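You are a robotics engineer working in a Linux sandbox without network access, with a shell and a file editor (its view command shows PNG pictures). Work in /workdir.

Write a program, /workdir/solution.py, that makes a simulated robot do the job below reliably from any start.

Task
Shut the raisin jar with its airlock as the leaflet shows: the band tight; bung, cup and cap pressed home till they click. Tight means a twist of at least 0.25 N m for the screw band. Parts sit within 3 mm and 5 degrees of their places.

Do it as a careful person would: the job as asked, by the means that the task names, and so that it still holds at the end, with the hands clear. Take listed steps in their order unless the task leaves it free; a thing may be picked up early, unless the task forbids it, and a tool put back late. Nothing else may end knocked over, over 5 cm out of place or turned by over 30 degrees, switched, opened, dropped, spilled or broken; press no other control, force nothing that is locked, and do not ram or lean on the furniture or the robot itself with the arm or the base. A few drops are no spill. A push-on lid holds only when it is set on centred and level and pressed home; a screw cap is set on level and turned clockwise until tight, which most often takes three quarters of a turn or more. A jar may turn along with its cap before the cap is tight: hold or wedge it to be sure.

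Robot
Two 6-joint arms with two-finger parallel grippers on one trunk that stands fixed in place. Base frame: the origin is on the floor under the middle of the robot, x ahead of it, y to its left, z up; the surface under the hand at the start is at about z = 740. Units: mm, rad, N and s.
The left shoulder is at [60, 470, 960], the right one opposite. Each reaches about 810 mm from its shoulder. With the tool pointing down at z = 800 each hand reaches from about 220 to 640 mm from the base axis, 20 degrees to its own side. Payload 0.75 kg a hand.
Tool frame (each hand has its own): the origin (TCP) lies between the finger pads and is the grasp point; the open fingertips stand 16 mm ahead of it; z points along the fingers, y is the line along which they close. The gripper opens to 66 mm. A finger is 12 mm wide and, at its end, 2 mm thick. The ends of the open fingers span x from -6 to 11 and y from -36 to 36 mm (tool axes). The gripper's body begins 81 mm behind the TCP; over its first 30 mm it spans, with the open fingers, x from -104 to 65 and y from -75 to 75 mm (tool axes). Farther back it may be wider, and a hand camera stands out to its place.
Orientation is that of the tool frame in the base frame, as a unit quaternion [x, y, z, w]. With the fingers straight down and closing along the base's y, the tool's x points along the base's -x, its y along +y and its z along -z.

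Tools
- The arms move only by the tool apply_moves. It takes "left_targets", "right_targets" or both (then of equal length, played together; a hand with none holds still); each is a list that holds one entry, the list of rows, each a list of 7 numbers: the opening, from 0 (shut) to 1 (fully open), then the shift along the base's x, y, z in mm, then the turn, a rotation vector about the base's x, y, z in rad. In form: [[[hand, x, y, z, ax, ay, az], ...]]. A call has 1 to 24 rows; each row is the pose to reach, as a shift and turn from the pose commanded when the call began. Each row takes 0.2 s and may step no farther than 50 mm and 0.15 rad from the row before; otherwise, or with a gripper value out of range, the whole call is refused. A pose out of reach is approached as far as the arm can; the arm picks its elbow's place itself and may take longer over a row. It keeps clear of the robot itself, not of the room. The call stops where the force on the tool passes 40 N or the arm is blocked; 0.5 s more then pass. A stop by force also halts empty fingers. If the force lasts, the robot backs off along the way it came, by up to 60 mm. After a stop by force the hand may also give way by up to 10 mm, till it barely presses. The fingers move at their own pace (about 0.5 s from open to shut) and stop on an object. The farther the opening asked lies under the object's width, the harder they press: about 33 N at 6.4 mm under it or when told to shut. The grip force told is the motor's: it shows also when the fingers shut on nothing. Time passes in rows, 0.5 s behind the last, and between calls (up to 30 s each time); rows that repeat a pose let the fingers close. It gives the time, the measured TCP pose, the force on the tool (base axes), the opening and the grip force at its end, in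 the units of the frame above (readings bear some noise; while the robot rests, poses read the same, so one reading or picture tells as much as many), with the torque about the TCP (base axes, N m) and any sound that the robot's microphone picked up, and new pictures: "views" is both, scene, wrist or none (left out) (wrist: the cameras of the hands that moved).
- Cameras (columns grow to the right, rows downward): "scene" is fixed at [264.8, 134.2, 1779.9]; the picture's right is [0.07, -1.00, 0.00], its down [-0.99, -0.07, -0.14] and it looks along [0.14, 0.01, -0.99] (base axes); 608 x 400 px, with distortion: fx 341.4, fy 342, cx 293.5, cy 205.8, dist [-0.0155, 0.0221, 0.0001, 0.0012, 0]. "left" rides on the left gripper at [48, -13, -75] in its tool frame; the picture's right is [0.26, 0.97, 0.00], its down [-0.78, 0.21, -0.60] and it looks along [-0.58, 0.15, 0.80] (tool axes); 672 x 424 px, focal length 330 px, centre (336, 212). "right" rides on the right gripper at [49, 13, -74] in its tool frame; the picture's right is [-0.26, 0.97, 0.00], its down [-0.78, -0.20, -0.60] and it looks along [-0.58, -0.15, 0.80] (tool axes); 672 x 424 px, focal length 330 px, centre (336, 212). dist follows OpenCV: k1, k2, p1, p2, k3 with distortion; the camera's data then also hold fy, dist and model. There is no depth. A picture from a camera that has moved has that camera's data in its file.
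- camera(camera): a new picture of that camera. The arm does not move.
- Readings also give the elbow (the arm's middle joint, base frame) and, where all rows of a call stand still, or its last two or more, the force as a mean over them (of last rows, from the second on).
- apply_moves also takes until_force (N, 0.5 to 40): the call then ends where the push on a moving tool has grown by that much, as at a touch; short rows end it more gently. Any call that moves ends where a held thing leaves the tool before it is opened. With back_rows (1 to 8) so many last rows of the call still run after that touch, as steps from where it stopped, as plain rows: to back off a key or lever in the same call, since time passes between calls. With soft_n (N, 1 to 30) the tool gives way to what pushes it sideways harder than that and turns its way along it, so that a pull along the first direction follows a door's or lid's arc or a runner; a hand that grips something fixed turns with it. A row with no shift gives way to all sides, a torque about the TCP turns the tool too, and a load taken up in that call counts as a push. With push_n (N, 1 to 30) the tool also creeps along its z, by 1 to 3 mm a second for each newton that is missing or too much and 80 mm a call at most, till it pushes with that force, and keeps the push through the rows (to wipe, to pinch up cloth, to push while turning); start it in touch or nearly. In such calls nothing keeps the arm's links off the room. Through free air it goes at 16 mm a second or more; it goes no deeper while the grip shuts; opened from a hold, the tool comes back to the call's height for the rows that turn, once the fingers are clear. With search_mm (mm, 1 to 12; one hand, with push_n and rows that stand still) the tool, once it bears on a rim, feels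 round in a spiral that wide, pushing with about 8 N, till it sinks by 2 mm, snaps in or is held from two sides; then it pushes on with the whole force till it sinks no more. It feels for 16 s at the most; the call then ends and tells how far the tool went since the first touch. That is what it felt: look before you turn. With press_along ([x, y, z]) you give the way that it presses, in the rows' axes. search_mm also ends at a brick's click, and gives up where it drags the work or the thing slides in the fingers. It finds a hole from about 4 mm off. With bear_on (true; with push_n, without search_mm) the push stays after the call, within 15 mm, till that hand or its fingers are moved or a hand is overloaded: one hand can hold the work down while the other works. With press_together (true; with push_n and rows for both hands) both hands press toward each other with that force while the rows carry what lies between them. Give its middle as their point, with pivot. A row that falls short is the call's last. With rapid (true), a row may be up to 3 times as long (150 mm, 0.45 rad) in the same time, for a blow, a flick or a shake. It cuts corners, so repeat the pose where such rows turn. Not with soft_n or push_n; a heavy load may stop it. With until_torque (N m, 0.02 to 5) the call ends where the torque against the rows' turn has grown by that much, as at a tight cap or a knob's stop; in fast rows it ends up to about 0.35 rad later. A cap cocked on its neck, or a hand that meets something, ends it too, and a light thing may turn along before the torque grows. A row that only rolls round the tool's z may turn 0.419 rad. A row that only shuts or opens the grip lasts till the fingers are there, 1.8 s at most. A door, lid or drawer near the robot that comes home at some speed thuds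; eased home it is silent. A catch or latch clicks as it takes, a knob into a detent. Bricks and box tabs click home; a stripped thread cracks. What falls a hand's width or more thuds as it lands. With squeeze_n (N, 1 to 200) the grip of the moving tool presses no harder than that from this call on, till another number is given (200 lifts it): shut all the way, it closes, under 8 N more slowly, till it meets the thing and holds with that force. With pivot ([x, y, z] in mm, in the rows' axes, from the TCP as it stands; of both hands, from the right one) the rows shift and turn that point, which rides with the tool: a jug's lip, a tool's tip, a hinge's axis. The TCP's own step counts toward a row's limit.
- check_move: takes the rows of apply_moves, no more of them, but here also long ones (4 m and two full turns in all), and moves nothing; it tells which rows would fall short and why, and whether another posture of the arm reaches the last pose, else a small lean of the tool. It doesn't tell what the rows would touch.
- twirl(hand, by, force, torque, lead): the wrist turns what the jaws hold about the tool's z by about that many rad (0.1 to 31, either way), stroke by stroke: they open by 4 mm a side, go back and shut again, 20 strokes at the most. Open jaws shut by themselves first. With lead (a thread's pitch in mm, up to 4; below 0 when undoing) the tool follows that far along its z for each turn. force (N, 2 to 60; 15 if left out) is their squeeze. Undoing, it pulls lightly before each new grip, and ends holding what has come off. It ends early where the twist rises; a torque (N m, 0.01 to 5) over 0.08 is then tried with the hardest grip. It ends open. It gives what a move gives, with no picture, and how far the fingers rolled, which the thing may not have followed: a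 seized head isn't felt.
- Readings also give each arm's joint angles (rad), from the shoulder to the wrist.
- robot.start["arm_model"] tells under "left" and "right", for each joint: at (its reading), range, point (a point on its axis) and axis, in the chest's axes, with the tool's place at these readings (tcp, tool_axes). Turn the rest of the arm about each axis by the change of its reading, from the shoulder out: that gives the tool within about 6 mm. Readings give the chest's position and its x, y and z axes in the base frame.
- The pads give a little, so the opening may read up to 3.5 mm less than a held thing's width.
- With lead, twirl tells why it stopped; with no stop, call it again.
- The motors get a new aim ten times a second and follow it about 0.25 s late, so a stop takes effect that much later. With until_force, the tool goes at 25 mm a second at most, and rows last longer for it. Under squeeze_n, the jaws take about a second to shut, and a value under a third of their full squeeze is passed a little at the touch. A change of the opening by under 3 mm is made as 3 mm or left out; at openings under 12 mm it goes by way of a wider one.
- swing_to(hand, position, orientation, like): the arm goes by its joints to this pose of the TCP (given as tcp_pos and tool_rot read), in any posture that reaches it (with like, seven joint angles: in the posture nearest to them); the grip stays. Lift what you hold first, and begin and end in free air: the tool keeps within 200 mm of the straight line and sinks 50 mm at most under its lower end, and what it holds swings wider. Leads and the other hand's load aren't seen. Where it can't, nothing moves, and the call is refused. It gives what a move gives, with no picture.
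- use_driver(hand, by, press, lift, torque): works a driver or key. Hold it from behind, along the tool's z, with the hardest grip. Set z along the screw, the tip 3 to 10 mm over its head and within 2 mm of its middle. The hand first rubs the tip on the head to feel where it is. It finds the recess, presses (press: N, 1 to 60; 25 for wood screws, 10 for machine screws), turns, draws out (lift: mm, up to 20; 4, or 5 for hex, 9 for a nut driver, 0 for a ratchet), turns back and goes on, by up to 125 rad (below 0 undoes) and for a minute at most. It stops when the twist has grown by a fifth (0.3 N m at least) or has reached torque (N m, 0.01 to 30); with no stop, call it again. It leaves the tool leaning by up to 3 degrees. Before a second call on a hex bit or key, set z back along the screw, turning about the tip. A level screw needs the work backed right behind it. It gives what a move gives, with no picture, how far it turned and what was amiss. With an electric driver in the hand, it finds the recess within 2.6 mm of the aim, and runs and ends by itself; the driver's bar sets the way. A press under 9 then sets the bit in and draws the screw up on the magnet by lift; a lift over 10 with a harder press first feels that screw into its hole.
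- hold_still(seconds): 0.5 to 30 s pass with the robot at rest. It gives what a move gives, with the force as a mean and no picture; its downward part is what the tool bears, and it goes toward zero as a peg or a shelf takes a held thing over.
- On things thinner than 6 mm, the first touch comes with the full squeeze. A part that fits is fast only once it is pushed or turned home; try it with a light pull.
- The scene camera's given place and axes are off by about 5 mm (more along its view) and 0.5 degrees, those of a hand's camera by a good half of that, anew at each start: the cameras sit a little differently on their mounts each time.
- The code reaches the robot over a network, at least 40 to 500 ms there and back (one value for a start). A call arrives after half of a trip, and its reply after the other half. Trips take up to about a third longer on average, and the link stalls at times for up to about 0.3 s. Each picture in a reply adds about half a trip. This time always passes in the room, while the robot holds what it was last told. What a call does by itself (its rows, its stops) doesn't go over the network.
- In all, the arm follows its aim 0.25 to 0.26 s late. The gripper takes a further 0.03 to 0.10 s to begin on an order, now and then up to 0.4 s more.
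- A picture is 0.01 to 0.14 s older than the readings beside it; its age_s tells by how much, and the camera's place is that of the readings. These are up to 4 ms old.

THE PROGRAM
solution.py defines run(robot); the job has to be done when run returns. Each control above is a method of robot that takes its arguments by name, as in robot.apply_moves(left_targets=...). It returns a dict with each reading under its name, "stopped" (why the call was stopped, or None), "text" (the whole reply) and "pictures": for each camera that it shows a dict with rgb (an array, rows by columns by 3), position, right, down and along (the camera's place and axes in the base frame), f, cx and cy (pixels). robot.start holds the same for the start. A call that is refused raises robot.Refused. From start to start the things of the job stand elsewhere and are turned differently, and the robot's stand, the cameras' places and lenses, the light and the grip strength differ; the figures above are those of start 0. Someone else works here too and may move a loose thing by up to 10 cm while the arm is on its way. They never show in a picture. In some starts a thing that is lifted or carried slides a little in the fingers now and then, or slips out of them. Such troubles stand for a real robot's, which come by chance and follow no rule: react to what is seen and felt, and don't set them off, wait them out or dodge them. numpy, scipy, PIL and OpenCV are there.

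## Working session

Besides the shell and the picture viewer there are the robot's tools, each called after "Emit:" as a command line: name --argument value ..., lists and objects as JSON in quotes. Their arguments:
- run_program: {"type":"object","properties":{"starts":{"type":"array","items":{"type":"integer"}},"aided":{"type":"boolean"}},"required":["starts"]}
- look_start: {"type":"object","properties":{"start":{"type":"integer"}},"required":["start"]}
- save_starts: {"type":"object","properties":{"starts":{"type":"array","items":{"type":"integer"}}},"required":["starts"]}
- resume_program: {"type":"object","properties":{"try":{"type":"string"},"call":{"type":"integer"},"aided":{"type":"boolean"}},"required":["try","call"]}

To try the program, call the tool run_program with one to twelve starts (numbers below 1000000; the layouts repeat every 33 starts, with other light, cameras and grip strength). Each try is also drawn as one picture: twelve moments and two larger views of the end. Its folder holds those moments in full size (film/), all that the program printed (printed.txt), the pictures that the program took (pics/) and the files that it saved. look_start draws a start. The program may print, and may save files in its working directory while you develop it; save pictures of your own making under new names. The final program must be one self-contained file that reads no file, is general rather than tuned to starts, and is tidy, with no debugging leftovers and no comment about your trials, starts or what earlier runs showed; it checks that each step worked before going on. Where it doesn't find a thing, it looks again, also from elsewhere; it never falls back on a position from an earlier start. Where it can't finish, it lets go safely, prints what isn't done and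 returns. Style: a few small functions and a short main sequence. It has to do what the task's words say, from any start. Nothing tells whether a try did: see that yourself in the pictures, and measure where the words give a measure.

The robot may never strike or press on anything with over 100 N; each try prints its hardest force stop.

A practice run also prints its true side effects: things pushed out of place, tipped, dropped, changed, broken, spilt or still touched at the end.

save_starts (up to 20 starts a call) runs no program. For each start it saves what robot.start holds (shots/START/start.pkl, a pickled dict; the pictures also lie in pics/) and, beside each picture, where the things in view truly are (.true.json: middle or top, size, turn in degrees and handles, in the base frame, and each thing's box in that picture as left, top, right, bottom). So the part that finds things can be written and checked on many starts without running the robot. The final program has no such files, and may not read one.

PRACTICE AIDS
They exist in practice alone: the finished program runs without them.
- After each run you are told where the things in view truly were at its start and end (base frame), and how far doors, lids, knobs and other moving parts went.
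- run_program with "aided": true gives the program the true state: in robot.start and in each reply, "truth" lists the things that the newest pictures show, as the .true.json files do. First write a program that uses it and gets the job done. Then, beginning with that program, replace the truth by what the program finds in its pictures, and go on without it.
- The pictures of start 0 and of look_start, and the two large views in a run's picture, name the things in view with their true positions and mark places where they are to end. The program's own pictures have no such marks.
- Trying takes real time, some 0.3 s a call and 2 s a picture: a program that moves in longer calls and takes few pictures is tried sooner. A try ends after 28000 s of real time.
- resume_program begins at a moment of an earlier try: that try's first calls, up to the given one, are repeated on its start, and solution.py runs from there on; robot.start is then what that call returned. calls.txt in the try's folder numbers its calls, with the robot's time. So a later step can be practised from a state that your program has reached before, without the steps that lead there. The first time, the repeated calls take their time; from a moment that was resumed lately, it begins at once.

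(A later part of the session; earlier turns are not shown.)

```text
truly, at the start (base frame, mm): raisin jar middle [573.0, -29.0, 799.0], turned 174.0 degrees; stoneware weight middle [514.0, 100.0, 752.0], turned 162.0 degrees; jar seal middle [378.0, 48.0, 745.0], turned 16.0 degrees; lid disc middle [505.0, -200.0, 750.0], turned -34.0 degrees; airlock bell middle [433.0, 173.0, 755.0], turned -60.0 degrees; screw band middle [386.0, -115.0, 750.0], turned 25.0 degrees; bored bung middle [348.0, 160.0, 749.0], turned 144.0 degrees; airlock cup middle [473.0, -46.0, 756.0], turned -104.0 degrees; vent cap middle [407.0, -213.0, 746.0], turned -165.0 degrees; dried starter pack middle [385.0, 275.0, 748.0], turned -4.0 degrees; salt pack middle [495.0, 275.0, 748.0], turned 5.0 degrees; brown mailer right inner wall middle [451.0, 379.0, 741.0], turned to -0.0 degrees (shut 90.0, open 0.0); malt tin middle [595.0, 280.0, 748.0], turned -90.0 degrees; brown mailer right wall top middle [451.0, 412.0, 741.0], turned to -0.0 degrees (shut 90.0, open 0.0); brown mailer right front ear middle [370.0, 458.0, 741.0], turned to -0.0 degrees (shut 90.0, open 0.0); brown mailer right outer wall middle [451.0, 446.0, 741.0], turned to -0.0 degrees (shut 90.0, open 0.0)
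truly, at the end (base frame, mm): raisin jar middle [364.0, -67.0, 799.0], turned 171.0 degrees; stoneware weight middle [411.0, 64.0, 755.0], turned 105.0 degrees; jar seal middle [374.0, 62.0, 759.0], turned -6.0 degrees; lid disc middle [505.0, -200.0, 750.0], turned -34.0 degrees; airlock bell middle [433.0, 173.0, 755.0], turned -60.0 degrees; screw band middle [332.0, -197.0, 750.0], turned 35.0 degrees; bored bung middle [348.0, 160.0, 749.0], turned 144.0 degrees; airlock cup middle [617.0, 138.0, 756.0], turned -117.0 degrees; vent cap middle [407.0, -213.0, 746.0], turned -165.0 degrees; brown mailer front wall middle [369.0, 570.0, 741.0], turned to 0.0 degrees (shut 90.0, open 0.0); brown mailer right front ear middle [370.0, 458.0, 741.0], turned to -0.0 degrees (shut 90.0, open 0.0); brown mailer left front ear middle [370.0, 682.0, 741.0], turned to -0.0 degrees (shut 90.0, open 0.0); brown mailer middle [451.0, 570.0, 741.0], turned -90.0 degrees; brown mailer right outer wall middle [451.0, 446.0, 741.0], turned to -0.0 degrees (shut 90.0, open 0.0); brown mailer right wall top middle [451.0, 412.0, 741.0], turned to -0.0 degrees (shut 90.0, open 0.0); mill deck middle [540.0, -593.0, 758.0], turned -90.0 degrees
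truly, parts that move: brown mailer right inner wall turns from 90 (shut) to 0 (open) degrees: -0 at the start, -0 to -0 on the way, -0 at the end; brown mailer right wall top turns from 90 (shut) to 0 (open) degrees: -0 at the start, -0 to -0 on the way, -0 at the end; brown mailer right front ear turns from 90 (shut) to 0 (open) degrees: -0 at the start, -0 to -0 on the way, -0 at the end; brown mailer right outer wall turns from 90 (shut) to 0 (open) degrees: -0 at the start, -0 to -0 on the way, -0 at the end; brown mailer front wall turns from 90 (shut) to 0 (open) degrees: 0 at the start, 0 to 0 on the way, 0 at the end; brown mailer left front ear turns from 90 (shut) to 0 (open) degrees: -0 at the start, -0 to -0 on the way, -0 at the end; brown mailer left outer wall turns from 90 (shut) to 0 (open) degrees: -0 at the start, -0 to -0 on the way, -0 at the end; brown mailer right back ear turns from 90 (shut) to 0 (open) degrees: 0 at the start, 0 to 0 on the way, 0 at the end
stopped in row 4 (left hand): the held thing left the tool
the weight lies another way
the fingers missed the weight
the fingers missed the weight
the weight lies another way
the weight is not where it seemed to be
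the weight is no longer there
the weight is not where it seemed to be
Not done: weight, seal, disc, band, bung, cup, bell, cap

start 1020: the program ran to its end; ended at 1083 s after 721 calls; force stops 0; side effects: none; picture: runs/048_start1020/film.png
truly, at the start (base frame, mm): raisin jar middle [443.0, -42.0, 799.0], turned 59.0 degrees; stoneware weight middle [407.0, 136.0, 752.0], turned -176.0 degrees; jar seal middle [522.0, 82.0, 745.0], turned -180.0 degrees; lid disc middle [579.0, -19.0, 750.0], turned 127.0 degrees; airlock bell middle [291.0, 28.0, 755.0], turned -166.0 degrees; screw band middle [454.0, -184.0, 750.0], turned -31.0 degrees; bored bung middle [344.0, 137.0, 749.0], turned -151.0 degrees; airlock cup middle [344.0, -200.0, 756.0], turned -14.0 degrees; vent cap middle [316.0, -107.0, 746.0], turned 60.0 degrees; dried starter pack middle [335.0, 275.0, 748.0], turned -4.0 degrees; salt pack middle [445.0, 275.0, 748.0], turned 5.0 degrees; brown mailer right inner wall middle [401.0, 379.0, 741.0], turned to -0.0 degrees (shut 90.0, open 0.0); malt tin middle [545.0, 280.0, 748.0], turned -90.0 degrees; brown mailer right wall top middle [401.0, 412.0, 741.0], turned to -0.0 degrees (shut 90.0, open 0.0); airlock block middle [540.0, -170.0, 750.0], turned -90.0 degrees; brown mailer right outer wall middle [401.0, 446.0, 741.0], turned to -0.0 degrees (shut 90.0, open 0.0)
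truly, at the end (base frame, mm): raisin jar middle [289.0, -86.0, 799.0], turned -68.0 degrees; stoneware weight middle [291.0, -86.0, 844.0], turned 44.0 degrees; jar seal middle [289.0, -86.0, 857.0], turned 35.0 degrees; lid disc middle [289.0, -86.0, 866.0], turned 18.0 degrees; screw band middle [289.0, -86.0, 857.0], turned 52.0 degrees; airlock cup middle [289.0, -86.0, 909.0], turned -93.0 degrees; vent cap middle [289.0, -86.0, 944.0], turned 113.0 degrees; brown mailer front wall middle [319.0, 570.0, 741.0], turned to 0.0 degrees (shut 90.0, open 0.0); brown mailer middle [401.0, 570.0, 741.0], turned -90.0 degrees; brown mailer right front ear middle [320.0, 458.0, 741.0], turned to -0.0 degrees (shut 90.0, open 0.0); brown mailer left front ear middle [320.0, 683.0, 741.0], turned to -0.0 degrees (shut 90.0, open 0.0); brown mailer right outer wall middle [401.0, 446.0, 741.0], turned to -0.0 degrees (shut 90.0, open 0.0); mill deck middle [490.0, -592.0, 758.0], turned -90.0 degrees; brown mailer left outer wall middle [401.0, 694.0, 741.0], turned to -0.0 degrees (shut 90.0, open 0.0); brown mailer right wall top middle [401.0, 412.0, 741.0], turned to -0.0 degrees (shut 90.0, open 0.0); brown mailer back wall middle [483.0, 570.0, 741.0], turned to -0.0 degrees (shut 90.0, open 0.0)
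truly, parts that move: brown mailer right inner wall turns from 90 (shut) to 0 (open) degrees: -0 at the start, -0 to -0 on the way, -0 at the end; brown mailer right wall top turns from 90 (shut) to 0 (open) degrees: -0 at the start, -0 to -0 on the way, -0 at the end; brown mailer right outer wall turns from 90 (shut) to 0 (open) degrees: -0 at the start, -0 to -0 on the way, -0 at the end; brown mailer front wall turns from 90 (shut) to 0 (open) degrees: 0 at the start, 0 to 0 on the way, 0 at the end; brown mailer right front ear turns from 90 (shut) to 0 (open) degrees: -0 at the start, -0 to -0 on the way, -0 at the end; brown mailer left front ear turns from 90 (shut) to 0 (open) degrees: -0 at the start, -0 to -0 on the way, -0 at the end; brown mailer left outer wall turns from 90 (shut) to 0 (open) degrees: -0 at the start, -0 to -0 on the way, -0 at the end; brown mailer back wall turns from 90 (shut) to 0 (open) degrees: -0 at the start, -0 to -0 on the way, -0 at the end

start 1022: the program ran to its end; ended at 1100 s after 653 calls; force stops 0; side effects: none; picture: runs/048_start1022/film.png
truly, at the start (base frame, mm): raisin jar middle [464.0, 97.0, 799.0], turned 11.0 degrees; stoneware weight middle [555.0, 62.0, 752.0], turned -27.0 degrees; jar seal middle [361.0, -11.0, 745.0], turned -177.0 degrees; lid disc middle [408.0, 234.0, 750.0], turned -42.0 degrees; airlock bell middle [380.0, -118.0, 755.0], turned -31.0 degrees; screw band middle [297.0, 88.0, 750.0], turned -134.0 degrees; bored bung middle [309.0, -111.0, 749.0], turned 124.0 degrees; airlock cup middle [536.0, 297.0, 756.0], turned -30.0 degrees; vent cap middle [442.0, -106.0, 746.0], turned -15.0 degrees; airlock block middle [540.0, -70.0, 750.0], turned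 -90.0 degrees; dried starter pack middle [335.0, 375.0, 748.0], turned -4.0 degrees; salt pack middle [445.0, 375.0, 748.0], turned 5.0 degrees; malt tin middle [545.0, 380.0, 748.0], turned -90.0 degrees; leaflet middle [752.0, 110.0, 873.0], turned -96.0 degrees
truly, at the end (base frame, mm): raisin jar middle [447.0, 181.0, 799.0], turned -62.0 degrees; lid disc middle [447.0, 181.0, 866.0], turned -124.0 degrees; screw band middle [447.0, 181.0, 857.0], turned 3.0 degrees; bored bung middle [447.0, 181.0, 876.0], turned 140.0 degrees; airlock cup middle [447.0, 181.0, 909.0], turned 174.0 degrees; vent cap middle [447.0, 181.0, 944.0], turned 47.0 degrees; brown mailer right front ear middle [320.0, 558.0, 741.0], turned to -0.0 degrees (shut 90.0, open 0.0); brown mailer right outer wall middle [401.0, 546.0, 741.0], turned to -0.0 degrees (shut 90.0, open 0.0); brown mailer front wall middle [319.0, 670.0, 741.0], turned to 0.0 degrees (shut 90.0, open 0.0); brown mailer right wall top middle [401.0, 512.0, 741.0], turned to -0.0 degrees (shut 90.0, open 0.0); brown mailer right inner wall middle [401.0, 479.0, 741.0], turned to -0.0 degrees (shut 90.0, open 0.0); brown mailer middle [401.0, 670.0, 741.0], turned -90.0 degrees; mill deck middle [490.0, -493.0, 758.0], turned -90.0 degrees; dried starter pack middle [335.0, 375.0, 748.0], turned -4.0 degrees; brown mailer right back ear middle [482.0, 558.0, 741.0], turned to 0.0 degrees (shut 90.0, open 0.0); brown mailer back wall middle [483.0, 670.0, 741.0], turned to -0.0 degrees (shut 90.0, open 0.0)
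truly, parts that move: brown mailer right front ear turns from 90 (shut) to 0 (open) degrees: -0 at the start, -0 to -0 on the way, -0 at the end; brown mailer right outer wall turns from 90 (shut) to 0 (open) degrees: -0 at the start, -0 to -0 on the way, -0 at the end; brown mailer front wall turns from 90 (shut) to 0 (open) degrees: 0 at the start, 0 to 0 on the way, 0 at the end; brown mailer right wall top turns from 90 (shut) to 0 (open) degrees: -0 at the start, -0 to -0 on the way, -0 at the end; brown mailer right inner wall turns from 90 (shut) to 0 (open) degrees: -0 at the start, -0 to -0 on the way, -0 at the end; brown mailer right back ear turns from 90 (shut) to 0 (open) degrees: 0 at the start, 0 to 0 on the way, 0 at the end; brown mailer right lid wing turns from 90 (shut) to 0 (open) degrees: 0 at the start, 0 to 0 on the way, 0 at the end; brown mailer back wall turns from 90 (shut) to 0 (open) degrees: -0 at the start, -0 to -0 on the way, -0 at the end

start 1023: the program ran to its end; ended at 1550 s after 865 calls; force stops 0; side effects: none; picture: runs/048_start1023/film.png
truly, at the start (base frame, mm): raisin jar middle [509.0, 94.0, 799.0], turned 101.0 degrees; stoneware weight middle [362.0, 124.0, 752.0], turned -160.0 degrees; jar seal middle [485.0, 224.0, 745.0], turned 19.0 degrees; lid disc middle [282.0, 154.0, 750.0], turned -154.0 degrees; airlock bell middle [602.0, 130.0, 755.0], turned 21.0 degrees; screw band middle [438.0, -36.0, 750.0], turned -87.0 degrees; bored bung middle [283.0, 54.0, 749.0], turned -125.0 degrees; airlock cup middle [618.0, -35.0, 756.0], turned -40.0 degrees; vent cap middle [349.0, 0.0, 746.0], turned 78.0 degrees; airlock block middle [540.0, -70.0, 750.0], turned -90.0 degrees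; dried starter pack middle [335.0, 375.0, 748.0], turned -4.0 degrees; salt pack middle [445.0, 375.0, 748.0], turned 5.0 degrees; brown mailer right inner wall middle [401.0, 479.0, 741.0], turned to -0.0 degrees (shut 90.0, open 0.0); malt tin middle [545.0, 380.0, 748.0], turned -90.0 degrees
truly, at the end (base frame, mm): raisin jar middle [365.0, 236.0, 799.0], turned 64.0 degrees; lid disc middle [365.0, 236.0, 866.0], turned 126.0 degrees; screw band middle [365.0, 236.0, 857.0], turned 53.0 degrees; bored bung middle [365.0, 236.0, 876.0], turned -153.0 degrees; airlock cup middle [365.0, 236.0, 909.0], turned -151.0 degrees; vent cap middle [365.0, 236.0, 944.0], turned 90.0 degrees; brown mailer right front ear middle [320.0, 558.0, 741.0], turned to -0.0 degrees (shut 90.0, open 0.0); brown mailer right outer wall middle [401.0, 546.0, 741.0], turned to -0.0 degrees (shut 90.0, open 0.0); brown mailer right wall top middle [401.0, 512.0, 741.0], turned to -0.0 degrees (shut 90.0, open 0.0); brown mailer front wall middle [319.0, 670.0, 741.0], turned to 0.0 degrees (shut 90.0, open 0.0); brown mailer right inner wall middle [401.0, 479.0, 741.0], turned to -0.0 degrees (shut 90.0, open 0.0); brown mailer middle [401.0, 670.0, 741.0], turned -90.0 degrees; dried starter pack middle [335.0, 375.0, 748.0], turned -4.0 degrees; mill deck middle [490.0, -493.0, 758.0], turned -90.0 degrees; brown mailer right back ear middle [482.0, 558.0, 741.0], turned to 0.0 degrees (shut 90.0, open 0.0); brown mailer back wall middle [483.0, 670.0, 741.0], turned to -0.0 degrees (shut 90.0, open 0.0)
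truly, parts that move: brown mailer right inner wall turns from 90 (shut) to 0 (open) degrees: -0 at the start, -0 to -0 on the way, -0 at the end; brown mailer right front ear turns from 90 (shut) to 0 (open) degrees: -0 at the start, -0 to -0 on the way, -0 at the end; brown mailer right outer wall turns from 90 (shut) to 0 (open) degrees: -0 at the start, -0 to -0 on the way, -0 at the end; brown mailer right wall top turns from 90 (shut) to 0 (open) degrees: -0 at the start, -0 to -0 on the way, -0 at the end; brown mailer front wall turns from 90 (shut) to 0 (open) degrees: 0 at the start, 0 to 0 on the way, 0 at the end; brown mailer right back ear turns from 90 (shut) to 0 (open) degrees: 0 at the start, 0 to 0 on the way, 0 at the end; brown mailer back wall turns from 90 (shut) to 0 (open) degrees: -0 at the start, -0 to -0 on the way, -0 at the end; brown mailer left front ear turns from 90 (shut) to 0 (open) degrees: -0 at the start, -0 to -0 on the way, -0 at the end
the jar is not where it was
the jar is not where it was
the fingers met something by the cup
the fingers met something by the cup

start 1024: the program ran to its end; ended at 1172 s after 609 calls; force stops 0; side effects: none; picture: runs/048_start1024/film.png
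truly, at the start (base frame, mm): raisin jar middle [585.0, 163.0, 799.0], turned 63.0 degrees; stoneware weight middle [478.0, 309.0, 752.0], turned 176.0 degrees; jar seal middle [434.0, 157.0, 745.0], turned 51.0 degrees; lid disc middle [505.0, 49.0, 750.0], turned -147.0 degrees; airlock bell middle [413.0, -129.0, 755.0], turned 106.0 degrees; screw band middle [309.0, 139.0, 750.0], turned 61.0 degrees; bored bung middle [299.0, -39.0, 749.0], turned -37.0 degrees; airlock cup middle [562.0, -126.0, 756.0], turned -179.0 degrees; vent cap middle [379.0, 36.0, 746.0], turned -100.0 degrees; airlock block middle [540.0, -70.0, 750.0], turned -90.0 degrees; dried starter pack middle [335.0, 375.0, 748.0], turned -4.0 degrees; salt pack middle [445.0, 375.0, 748.0], turned 5.0 degrees; malt tin middle [545.0, 380.0, 748.0], turned -90.0 degrees; brown mailer right inner wall middle [401.0, 479.0, 741.0], turned to -0.0 degrees (shut 90.0, open 0.0); brown mailer right wall top middle [401.0, 512.0, 741.0], turned to -0.0 degrees (shut 90.0, open 0.0); brown mailer right outer wall middle [401.0, 546.0, 741.0], turned to -0.0 degrees (shut 90.0, open 0.0)
truly, at the end (base frame, mm): raisin jar middle [488.0, 236.0, 799.0], turned -13.0 degrees; lid disc middle [488.0, 236.0, 866.0], turned 154.0 degrees; screw band middle [488.0, 236.0, 857.0], turned -170.0 degrees; bored bung middle [488.0, 236.0, 876.0], turned -3.0 degrees; airlock cup middle [488.0, 236.0, 909.0], turned 167.0 degrees; vent cap middle [488.0, 236.0, 944.0], turned -69.0 degrees; brown mailer right front ear middle [320.0, 558.0, 741.0], turned to -0.0 degrees (shut 90.0, open 0.0); brown mailer right outer wall middle [401.0, 546.0, 741.0], turned to -0.0 degrees (shut 90.0, open 0.0);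 brown mailer right wall top middle [401.0, 512.0, 741.0], turned to -0.0 degrees (shut 90.0, open 0.0); brown mailer front wall middle [319.0, 670.0, 741.0], turned to 0.0 degrees (shut 90.0, open 0.0); brown mailer right inner wall middle [401.0, 479.0, 741.0], turned to -0.0 degrees (shut 90.0, open 0.0); brown mailer middle [401.0, 670.0, 741.0], turned -90.0 degrees; dried starter pack middle [335.0, 375.0, 748.0], turned -4.0 degrees; mill deck middle [490.0, -493.0, 758.0], turned -90.0 degrees; brown mailer right back ear middle [482.0, 558.0, 741.0], turned to 0.0 degrees (shut 90.0, open 0.0); brown mailer back wall middle [483.0, 670.0, 741.0], turned to -0.0 degrees (shut 90.0, open 0.0)
truly, parts that move: brown mailer right inner wall turns from 90 (shut) to 0 (open) degrees: -0 at the start, -0 to -0 on the way, -0 at the end; brown mailer right wall top turns from 90 (shut) to 0 (open) degrees: -0 at the start, -0 to -0 on the way, -0 at the end; brown mailer right outer wall turns from 90 (shut) to 0 (open) degrees: -0 at the start, -0 to -0 on the way, -0 at the end; brown mailer right front ear turns from 90 (shut) to 0 (open) degrees: -0 at the start, -0 to -0 on the way, -0 at the end; brown mailer front wall turns from 90 (shut) to 0 (open) degrees: 0 at the start, 0 to 0 on the way, 0 at the end; brown mailer right back ear turns from 90 (shut) to 0 (open) degrees: 0 at the start, 0 to 0 on the way, 0 at the end; brown mailer back wall turns from 90 (shut) to 0 (open) degrees: -0 at the start, -0 to -0 on the way, -0 at the end

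start 1025: the program ran to its end; ended at 1242 s after 751 calls; force stops 0; side effects: none; picture: runs/048_start1025/film.png
truly, at the start (base frame, mm): raisin jar middle [455.0, 49.0, 799.0], turned 17.0 degrees; stoneware weight middle [375.0, 202.0, 752.0], turned 44.0 degrees; jar seal middle [525.0, 245.0, 745.0], turned -23.0 degrees; lid disc middle [617.0, 178.0, 750.0], turned 139.0 degrees; airlock bell middle [371.0, -181.0, 755.0], turned 8.0 degrees; screw band middle [404.0, -59.0, 750.0], turned 69.0 degrees; bored bung middle [566.0, 101.0, 749.0], turned -102.0 degrees; airlock cup middle [636.0, 29.0, 756.0], turned 159.0 degrees; vent cap middle [503.0, -73.0, 746.0], turned 44.0 degrees; dried starter pack middle [385.0, 325.0, 748.0], turned -4.0 degrees; salt pack middle [495.0, 325.0, 748.0], turned 5.0 degrees; airlock block middle [590.0, -120.0, 750.0], turned -90.0 degrees; brown mailer right inner wall middle [451.0, 429.0, 741.0], turned to -0.0 degrees (shut 90.0, open 0.0); malt tin middle [595.0, 330.0, 748.0], turned -90.0 degrees; brown mailer right wall top middle [451.0, 462.0, 741.0], turned to -0.0 degrees (shut 90.0, open 0.0); brown mailer right front ear middle [370.0, 508.0, 741.0], turned to -0.0 degrees (shut 90.0, open 0.0)
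truly, at the end (base frame, mm): raisin jar middle [338.0, 95.0, 799.0], turned -38.0 degrees; lid disc middle [338.0, 96.0, 866.0], turned 55.0 degrees; screw band middle [338.0, 95.0, 857.0], turned -123.0 degrees; bored bung middle [338.0, 96.0, 876.0], turned -121.0 degrees; airlock cup middle [338.0, 96.0, 909.0], turned 78.0 degrees; vent cap middle [338.0, 96.0, 944.0], turned 19.0 degrees; brown mailer right front ear middle [370.0, 508.0, 741.0], turned to -0.0 degrees (shut 90.0, open 0.0); brown mailer front wall middle [369.0, 620.0, 741.0], turned to 0.0 degrees (shut 90.0, open 0.0); brown mailer right outer wall middle [451.0, 496.0, 741.0], turned to -0.0 degrees (shut 90.0, open 0.0); brown mailer middle [451.0, 620.0, 741.0], turned -90.0 degrees; brown mailer right wall top middle [451.0, 462.0, 741.0], turned to -0.0 degrees (shut 90.0, open 0.0); brown mailer right inner wall middle [451.0, 429.0, 741.0], turned to -0.0 degrees (shut 90.0, open 0.0); mill deck middle [540.0, -543.0, 758.0], turned -90.0 degrees; brown mailer right back ear middle [532.0, 508.0, 741.0], turned to 0.0 degrees (shut 90.0, open 0.0); dried starter pack middle [385.0, 325.0, 748.0], turned -4.0 degrees; brown mailer left outer wall middle [451.0, 744.0, 741.0], turned to -0.0 degrees (shut 90.0, open 0.0)
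truly, parts that move: brown mailer right inner wall turns from 90 (shut) to 0 (open) degrees: -0 at the start, -0 to -0 on the way, -0 at the end; brown mailer right wall top turns from 90 (shut) to 0 (open) degrees: -0 at the start, -0 to -0 on the way, -0 at the end; brown mailer right front ear turns from 90 (shut) to 0 (open) degrees: -0 at the start, -0 to -0 on the way, -0 at the end; brown mailer front wall turns from 90 (shut) to 0 (open) degrees: 0 at the start, 0 to 0 on the way, 0 at the end; brown mailer right outer wall turns from 90 (shut) to 0 (open) degrees: -0 at the start, -0 to -0 on the way, -0 at the end; brown mailer left front ear turns from 90 (shut) to 0 (open) degrees: -0 at the start, -0 to -0 on the way, -0 at the end; brown mailer right back ear turns from 90 (shut) to 0 (open) degrees: 0 at the start, 0 to 0 on the way, 0 at the end; brown mailer left outer wall turns from 90 (shut) to 0 (open) degrees: -0 at the start, -0 to -0 on the way, -0 at the end
stopped in row 4 (left hand): the held thing left the tool
the cap is not where it seemed to be

start 1026: the program ran to its end; ended at 1393 s after 745 calls; force stops 0; side effects: none; picture: runs/048_start1026/film.png
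truly, at the start (base frame, mm): raisin jar middle [404.0, -46.0, 799.0], turned 1.0 degrees; stoneware weight middle [355.0, 179.0, 752.0], turned 122.0 degrees; jar seal middle [431.0, 90.0, 745.0], turned 4.0 degrees; lid disc middle [341.0, 95.0, 750.0], turned -16.0 degrees; airlock bell middle [318.0, -72.0, 755.0], turned -106.0 degrees; screw band middle [321.0, -152.0, 750.0], turned 81.0 degrees; bored bung middle [303.0, 12.0, 749.0], turned 176.0 degrees; airlock cup middle [501.0, -195.0, 756.0], turned -54.0 degrees; vent cap middle [552.0, 19.0, 746.0], turned -99.0 degrees; airlock block middle [490.0, -120.0, 750.0], turned -90.0 degrees; dried starter pack middle [285.0, 325.0, 748.0], turned -4.0 degrees; salt pack middle [395.0, 325.0, 748.0], turned 5.0 degrees; malt tin middle [495.0, 330.0, 748.0], turned -90.0 degrees; mill deck middle [440.0, -543.0, 758.0], turned -90.0 degrees; deck rest middle [440.0, -543.0, 746.0], turned -90.0 degrees; notched side panel middle [564.0, -552.0, 783.0], turned -90.0 degrees
truly, at the end (base frame, mm): raisin jar middle [389.0, -58.0, 799.0], turned -99.0 degrees; lid disc middle [389.0, -58.0, 866.0], turned -167.0 degrees; screw band middle [389.0, -58.0, 857.0], turned 83.0 degrees; bored bung middle [389.0, -58.0, 876.0], turned -53.0 degrees; airlock cup middle [389.0, -58.0, 909.0], turned -112.0 degrees; vent cap middle [389.0, -58.0, 944.0], turned -37.0 degrees; brown mailer right front ear middle [270.0, 508.0, 741.0], turned to -0.0 degrees (shut 90.0, open 0.0); brown mailer front wall middle [269.0, 620.0, 741.0], turned to 0.0 degrees (shut 90.0, open 0.0); brown mailer right outer wall middle [351.0, 496.0, 741.0], turned to -0.0 degrees (shut 90.0, open 0.0); brown mailer middle [351.0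, 620.0, 741.0], turned -90.0 degrees; brown mailer right wall top middle [351.0, 462.0, 741.0], turned to -0.0 degrees (shut 90.0, open 0.0); mill deck middle [440.0, -543.0, 758.0], turned -90.0 degrees; brown mailer right inner wall middle [351.0, 429.0, 741.0], turned to -0.0 degrees (shut 90.0, open 0.0); brown mailer right back ear middle [432.0, 508.0, 741.0], turned to 0.0 degrees (shut 90.0, open 0.0); brown mailer back wall middle [433.0, 620.0, 741.0], turned to -0.0 degrees (shut 90.0, open 0.0); brown mailer left front ear middle [270.0, 732.0, 741.0], turned to -0.0 degrees (shut 90.0, open 0.0)
truly, parts that move: brown mailer right front ear turns from 90 (shut) to 0 (open) degrees: -0 at the start, -0 to -0 on the way, -0 at the end; brown mailer front wall turns from 90 (shut) to 0 (open) degrees: 0 at the start, 0 to 0 on the way, 0 at the end; brown mailer right outer wall turns from 90 (shut) to 0 (open) degrees: -0 at the start, -0 to -0 on the way, -0 at the end; brown mailer right wall top turns from 90 (shut) to 0 (open) degrees: -0 at the start, -0 to -0 on the way, -0 at the end; brown mailer right inner wall turns from 90 (shut) to 0 (open) degrees: -0 at the start, -0 to -0 on the way, -0 at the end; brown mailer right back ear turns from 90 (shut) to 0 (open) degrees: 0 at the start, 0 to 0 on the way, 0 at the end; brown mailer back wall turns from 90 (shut) to 0 (open) degrees: -0 at the start, -0 to -0 on the way, -0 at the end; brown mailer left front ear turns from 90 (shut) to 0 (open) degrees: -0 at the start, -0 to -0 on the way, -0 at the end
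the disc is not where it seemed to be
the cup lies another way

start 1027: the program ran to its end; ended at 1141 s after 702 calls; force stops 0; side effects: none; picture: runs/048_start1027/film.png
truly, at the start (base frame, mm): raisin jar middle [566.0, 27.0, 799.0], turned -55.0 degrees; stoneware weight middle [424.0, 40.0, 752.0], turned -6.0 degrees; jar seal middle [413.0, -56.0, 745.0], turned -77.0 degrees; lid disc middle [353.0, 129.0, 750.0], turned 27.0 degrees; airlock bell middle [584.0, 160.0, 755.0], turned 15.0 degrees; screw band middle [308.0, -60.0, 750.0], turned -29.0 degrees; bored bung middle [296.0, 47.0, 749.0], turned -32.0 degrees; airlock cup middle [308.0, -139.0, 756.0], turned -5.0 degrees; vent cap middle [469.0, -128.0, 746.0], turned 75.0 degrees; dried starter pack middle [335.0, 375.0, 748.0], turned -4.0 degrees; salt pack middle [445.0, 375.0, 748.0], turned 5.0 degrees; malt tin middle [545.0, 380.0, 748.0], turned -90.0 degrees; airlock block middle [540.0, -70.0, 750.0], turned -90.0 degrees; brown mailer right inner wall middle [401.0, 479.0, 741.0], turned to -0.0 degrees (shut 90.0, open 0.0); leaflet middle [755.0, 139.0, 873.0], turned -96.0 degrees; brown mailer right wall top middle [401.0, 512.0, 741.0], turned to -0.0 degrees (shut 90.0, open 0.0)
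truly, at the end (base frame, mm): raisin jar middle [431.0, 186.0, 799.0], turned -88.0 degrees; lid disc middle [432.0, 186.0, 866.0], turned -29.0 degrees; screw band middle [431.0, 186.0, 857.0], turned 92.0 degrees; bored bung middle [432.0, 186.0, 876.0], turned -44.0 degrees; airlock cup middle [432.0, 186.0, 909.0], turned -142.0 degrees; vent cap middle [432.0, 186.0, 944.0], turned 105.0 degrees; brown mailer right front ear middle [320.0, 558.0, 741.0], turned to -0.0 degrees (shut 90.0, open 0.0); brown mailer right outer wall middle [401.0, 546.0, 741.0], turned to -0.0 degrees (shut 90.0, open 0.0); brown mailer right wall top middle [401.0, 512.0, 741.0], turned to -0.0 degrees (shut 90.0, open 0.0); brown mailer front wall middle [319.0, 670.0, 741.0], turned to 0.0 degrees (shut 90.0, open 0.0); brown mailer right inner wall middle [401.0, 479.0, 741.0], turned to -0.0 degrees (shut 90.0, open 0.0); brown mailer middle [401.0, 670.0, 741.0], turned -90.0 degrees; dried starter pack middle [335.0, 375.0, 748.0], turned -4.0 degrees; mill deck middle [490.0, -493.0, 758.0], turned -90.0 degrees; brown mailer right back ear middle [482.0, 558.0, 741.0], turned to 0.0 degrees (shut 90.0, open 0.0); brown mailer back wall middle [483.0, 670.0, 741.0], turned to -0.0 degrees (shut 90.0, open 0.0)
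truly, parts that move: brown mailer right inner wall turns from 90 (shut) to 0 (open) degrees: -0 at the start, -0 to -0 on the way, -0 at the end; brown mailer right wall top turns from 90 (shut) to 0 (open) degrees: -0 at the start, -0 to -0 on the way, -0 at the end; brown mailer right front ear turns from 90 (shut) to 0 (open) degrees: -0 at the start, -0 to -0 on the way, -0 at the end; brown mailer right outer wall turns from 90 (shut) to 0 (open) degrees: -0 at the start, -0 to -0 on the way, -0 at the end; brown mailer front wall turns from 90 (shut) to 0 (open) degrees: 0 at the start, 0 to 0 on the way, 0 at the end; brown mailer right back ear turns from 90 (shut) to 0 (open) degrees: 0 at the start, 0 to 0 on the way, 0 at the end; brown mailer right lid wing turns from 90 (shut) to 0 (open) degrees: 0 at the start, 0 to 0 on the way, 0 at the end; brown mailer back wall turns from 90 (shut) to 0 (open) degrees: -0 at the start, -0 to -0 on the way, -0 at the end

start 1028: the program ran to its end; ended at 1571 s after 882 calls; force stops 0; side effects: none; picture: runs/048_start1028/film.png
truly, at the start (base frame, mm): raisin jar middle [520.0, -2.0, 799.0], turned -25.0 degrees; stoneware weight middle [303.0, 13.0, 752.0], turned -163.0 degrees; jar seal middle [416.0, -37.0, 745.0], turned 164.0 degrees; lid disc middle [607.0, 127.0, 750.0], turned -77.0 degrees; airlock bell middle [358.0, -267.0, 755.0], turned 19.0 degrees; screw band middle [364.0, -149.0, 750.0], turned -142.0 degrees; bored bung middle [289.0, -153.0, 749.0], turned 156.0 degrees; airlock cup middle [621.0, -160.0, 756.0], turned 87.0 degrees; vent cap middle [479.0, 106.0, 746.0], turned -93.0 degrees; dried starter pack middle [335.0, 225.0, 748.0], turned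 -4.0 degrees; salt pack middle [445.0, 225.0, 748.0], turned 5.0 degrees; brown mailer right inner wall middle [401.0, 329.0, 741.0], turned to -0.0 degrees (shut 90.0, open 0.0); malt tin middle [545.0, 230.0, 748.0], turned -90.0 degrees; brown mailer right wall top middle [401.0, 362.0, 741.0], turned to -0.0 degrees (shut 90.0, open 0.0); airlock block middle [540.0, -220.0, 750.0], turned -90.0 degrees; brown mailer right outer wall middle [401.0, 396.0, 741.0], turned to -0.0 degrees (shut 90.0, open 0.0)
truly, at the end (base frame, mm): raisin jar middle [363.0, 107.0, 799.0], turned -160.0 degrees; lid disc middle [363.0, 107.0, 866.0], turned 114.0 degrees; screw band middle [363.0, 107.0, 857.0], turned -47.0 degrees; bored bung middle [363.0, 107.0, 876.0], turned 41.0 degrees; airlock cup middle [363.0, 107.0, 909.0], turned -80.0 degrees; vent cap middle [363.0, 107.0, 944.0], turned -142.0 degrees; brown mailer front wall middle [319.0, 520.0, 741.0], turned to 0.0 degrees (shut 90.0, open 0.0); brown mailer left front ear middle [320.0, 632.0, 741.0], turned to -0.0 degrees (shut 90.0, open 0.0); brown mailer middle [401.0, 520.0, 741.0], turned -90.0 degrees; brown mailer left outer wall middle [401.0, 644.0, 741.0], turned to -0.0 degrees (shut 90.0, open 0.0); brown mailer right front ear middle [320.0, 408.0, 741.0], turned to -0.0 degrees (shut 90.0, open 0.0); brown mailer left wall top middle [401.0, 678.0, 741.0], turned to -0.0 degrees (shut 90.0, open 0.0); mill deck middle [490.0, -643.0, 758.0], turned -90.0 degrees; brown mailer left inner wall middle [401.0, 711.0, 741.0], turned to -0.0 degrees (shut 90.0, open 0.0); brown mailer back wall middle [483.0, 520.0, 741.0], turned to -0.0 degrees (shut 90.0, open 0.0); brown mailer right outer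 wall middle [401.0, 396.0, 741.0], turned to -0.0 degrees (shut 90.0, open 0.0)
truly, parts that move: brown mailer right inner wall turns from 90 (shut) to 0 (open) degrees: -0 at the start, -0 to -0 on the way, -0 at the end; brown mailer right wall top turns from 90 (shut) to 0 (open) degrees: -0 at the start, -0 to -0 on the way, -0 at the end; brown mailer right outer wall turns from 90 (shut) to 0 (open) degrees: -0 at the start, -0 to -0 on the way, -0 at the end; brown mailer front wall turns from 90 (shut) to 0 (open) degrees: 0 at the start, 0 to 0 on the way, 0 at the end; brown mailer left front ear turns from 90 (shut) to 0 (open) degrees: -0 at the start, -0 to -0 on the way, -0 at the end; brown mailer left outer wall turns from 90 (shut) to 0 (open) degrees: -0 at the start, -0 to -0 on the way, -0 at the end; brown mailer right front ear turns from 90 (shut) to 0 (open) degrees: -0 at the start, -0 to -0 on the way, -0 at the end; brown mailer left wall top turns from 90 (shut) to 0 (open) degrees: -0 at the start, -0 to -0 on the way, -0 at the end
```

View /workdir/runs/048_start1019/film.png

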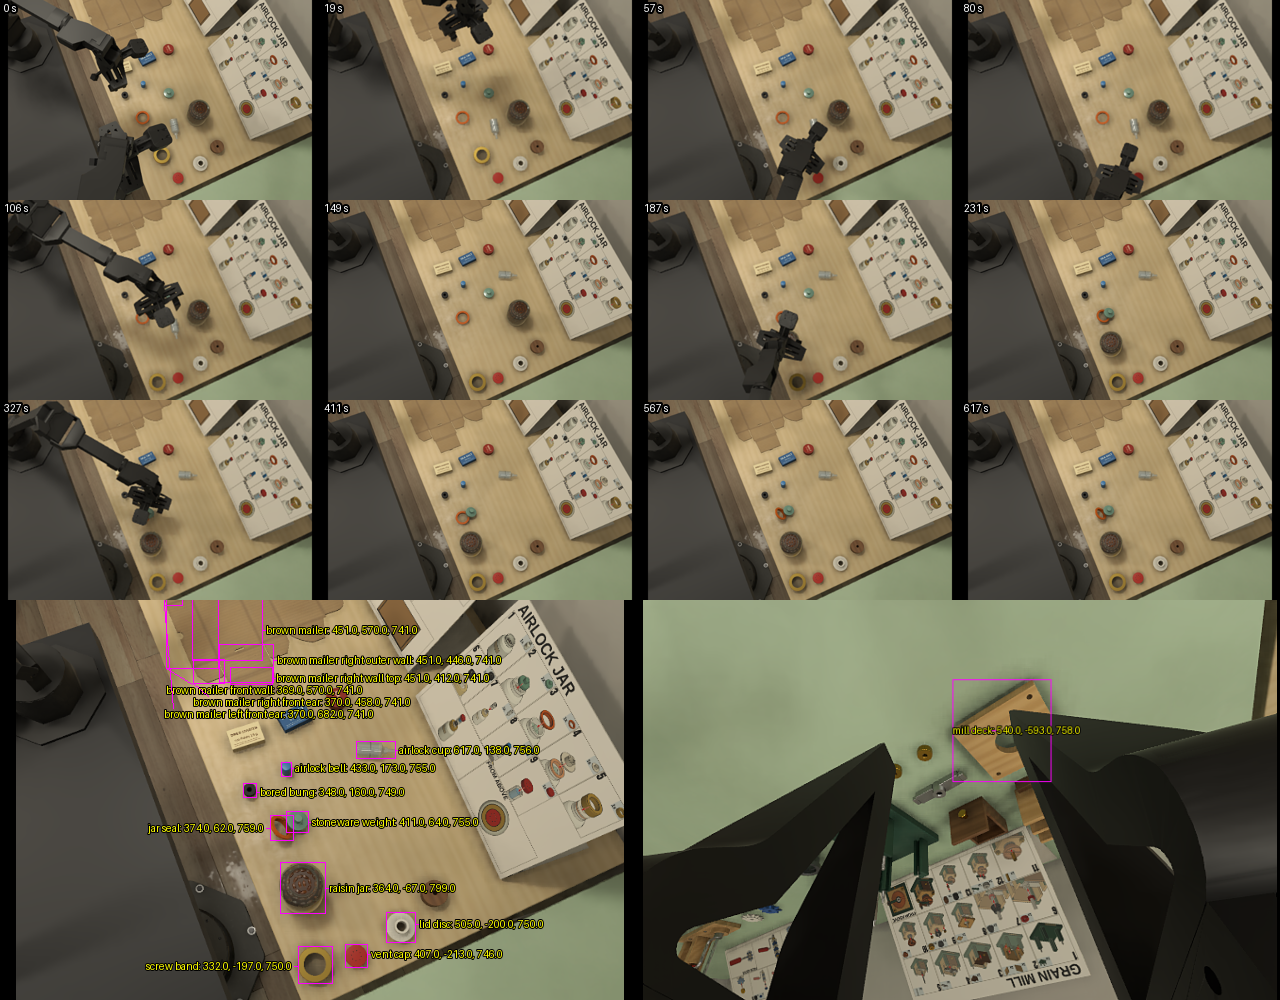

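```bash
cd /workdir; cp solution.py old/solution_048.py; ls runs/048_start1019 runs/048_start1019/pics | head -90; cat raw.py; cat tmp/rawlib.py
```

```text
runs/048_start1019:
calls.txt
film
film.png
pics
printed.txt
solution.py

runs/048_start1019/pics:
000_left.json
000_left.png
000_right.json
000_right.png
000_scene.json
000_scene.png
002_left.json
002_left.png
004_right.json
004_right.png
006_scene.json
006_scene.png
010_left.json
010_left.png
012_left.json
012_left.png
016_left.json
016_left.png
018_left.json
018_left.png
025_right.json
025_right.png
027_right.json
027_right.png
031_right.json
031_right.png
033_right.json
033_right.png
037_scene.json
037_scene.png
042_right.json
042_right.png
046_right.json
046_right.png
049_right.json
049_right.png
055_right.json
055_right.png
075_scene.json
075_scene.png
081_left.json
081_left.png
084_left.json
084_left.png
088_left.json
088_left.png
110_scene.json
110_scene.png
116_right.json
116_right.png
119_right.json
119_right.png
123_right.json
123_right.png
127_right.json
127_right.png
143_scene.json
143_scene.png
144_scene.json
144_scene.png
148_left.json
148_left.png
151_left.json
151_left.png
154_left.json
154_left.png
164_scene.json
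164_scene.png
170_left.json
170_left.png
175_scene.json
175_scene.png
180_left.json
180_left.png
183_left.json
183_left.png
187_left.json
187_left.png
194_scene.json
194_scene.png
199_left.json
"""raw.py RUN from to [cols scale]: contact sheet of a run's own pictures (file numbers)"""
import sys, glob, cv2, numpy as np, os
run=sys.argv[1]; fs=sorted(glob.glob(f'runs/{run}/pics/*.png'))
if ',' in sys.argv[2]:
    want=[int(x) for x in sys.argv[2].split(',') if x]; fs=[f for f in fs if int(os.path.basename(f)[:3]) in want]; rest=sys.argv[3:]
else:
    a,b=int(sys.argv[2]),int(sys.argv[3]); fs=[f for f in fs if a<=int(os.path.basename(f)[:3])<=b]; rest=sys.argv[4:]
cols=int(rest[0]) if rest else 4; sc=float(rest[1]) if len(rest)>1 else .55
ims=[]
for f in fs:
    im=cv2.resize(cv2.imread(f),(int(672*sc),int(424*sc)),interpolation=cv2.INTER_AREA); cv2.putText(im,os.path.basename(f)[:-4],(3,14),0,.5,(0,255,255),1); ims.append(im)
while len(ims)%cols: ims.append(ims[0]*0)
cv2.imwrite('tmp/s.png',np.vstack([np.hstack(ims[i:i+cols]) for i in range(0,len(ims),cols)])); print(len(fs))
import json, cv2, numpy as np, sys
sys.path.insert(0,'/workdir/tmp')
from clean import *
np.set_printoptions(precision=1, suppress=True, linewidth=200)
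def pic(run,name):
    j=json.load(open(f'/workdir/runs/{run}/pics/{name}.json')); j['rgb']=cv2.imread(f'/workdir/runs/{run}/pics/{name}.png')[...,::-1].copy(); return j
def tcp(run,name):
    """the tool's pose for a hand picture, by the nominal mount"""
    side=name.split('_')[1]; v=View(pic(run,name))
    e,ax={'left':([48,-13,-75],[[.26,.97,0],[-.78,.21,-.6],[-.58,.15,.8]]),'right':([49,13,-74],[[-.26,.97,0],[-.78,-.2,-.6],[-.58,-.15,.8]])}[side]
    R=v.axes.T@Rot.from_matrix(ax).as_matrix(); return v.eye-R@e,R,v
FINGER_=FINGER
def hview(run,name,width):
    p,R,v=tcp(run,name)
    for s in (1,-1): v.cover(((FINGER+[0,width/2,0])*[1,s,1])@R.T+p)
    return p,R,v
def draw(v,Ps,sc=2):
    im=cv2.resize(v.rgb,None,fx=sc,fy=sc,interpolation=cv2.INTER_CUBIC)
    for k,Pt in enumerate(Ps):
        for q in (v.project(Pt)+.5)*sc-.5: cv2.circle(im,tuple(np.int32(q*16)),16,[(255,0,255),(0,255,255),(0,255,0),(255,255,0)][k%4],-1,cv2.LINE_AA,4)
    return im[...,::-1]
```

```bash
cd /workdir && python3 raw.py 048_start1019 144 230 4 .5 && sed -n 140,232p runs/048_start1019/calls.txt | cut -c1-150
```

```text
17
140 242.0 s apply_moves
141 243.9 s apply_moves
142 244.0 s camera
143 279.6 s apply_moves
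144 281.2 s apply_moves
145 282.1 s swing_to
146 282.3 s camera
147 286.8 s apply_moves
148 292.3 s apply_moves
149 293.1 s apply_moves
150 295.0 s apply_moves
151 295.2 s camera
152 327.1 s apply_moves
153 327.3 s camera
154 328.8 s apply_moves
155 330.0 s apply_moves
156 331.3 s apply_moves
157 331.5 s camera
158 334.0 s apply_moves
159 335.5 s apply_moves
160 336.8 s apply_moves
161 342.3 s apply_moves
162 343.2 s apply_moves
163 344.1 s swing_to
164 344.2 s camera
165 347.5 s apply_moves
166 353.0 s apply_moves
167 353.8 s apply_moves
168 355.7 s apply_moves
169 355.9 s camera
170 388.2 s apply_moves
171 390.1 s apply_moves
172 390.3 s camera
173 391.7 s apply_moves
174 393.0 s apply_moves
175 394.3 s apply_moves
176 395.3 s apply_moves
177 396.2 s apply_moves
178 397.3 s apply_moves
179 398.2 s apply_moves
180 399.0 s apply_moves
181 399.9 s apply_moves
182 400.1 s camera
183 401.9 s apply_moves
184 403.0 s apply_moves
185 404.3 s apply_moves
186 409.8 s apply_moves
187 410.7 s swing_to
188 410.9 s camera
189 414.4 s apply_moves
190 419.9 s apply_moves
191 421.7 s apply_moves
192 421.9 s camera
193 457.4 s apply_moves
194 458.4 s swing_to
195 458.6 s camera
196 462.3 s apply_moves
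197 467.8 s apply_moves
198 469.3 s apply_moves
199 471.2 s apply_moves
200 471.3 s camera
201 506.9 s apply_moves
202 508.4 s apply_moves
203 509.3 s swing_to
204 509.5 s camera
205 512.7 s apply_moves
206 518.2 s apply_moves
207 519.5 s apply_moves
208 521.4 s apply_moves
209 521.5 s camera
210 553.5 s apply_moves
211 553.6 s camera
212 555.1 s apply_moves
213 556.2 s apply_moves
214 557.0 s apply_moves
215 557.9 s apply_moves
216 558.1 s camera
217 559.5 s apply_moves
218 565.1 s apply_moves
219 566.4 s apply_moves
220 567.3 s swing_to
221 567.4 s camera
222 570.2 s apply_moves
223 575.7 s apply_moves
224 577.2 s apply_moves
225 579.0 s apply_moves
226 579.2 s camera
227 614.8 s apply_moves
228 616.2 s apply_moves
229 617.2 s swing_to
```

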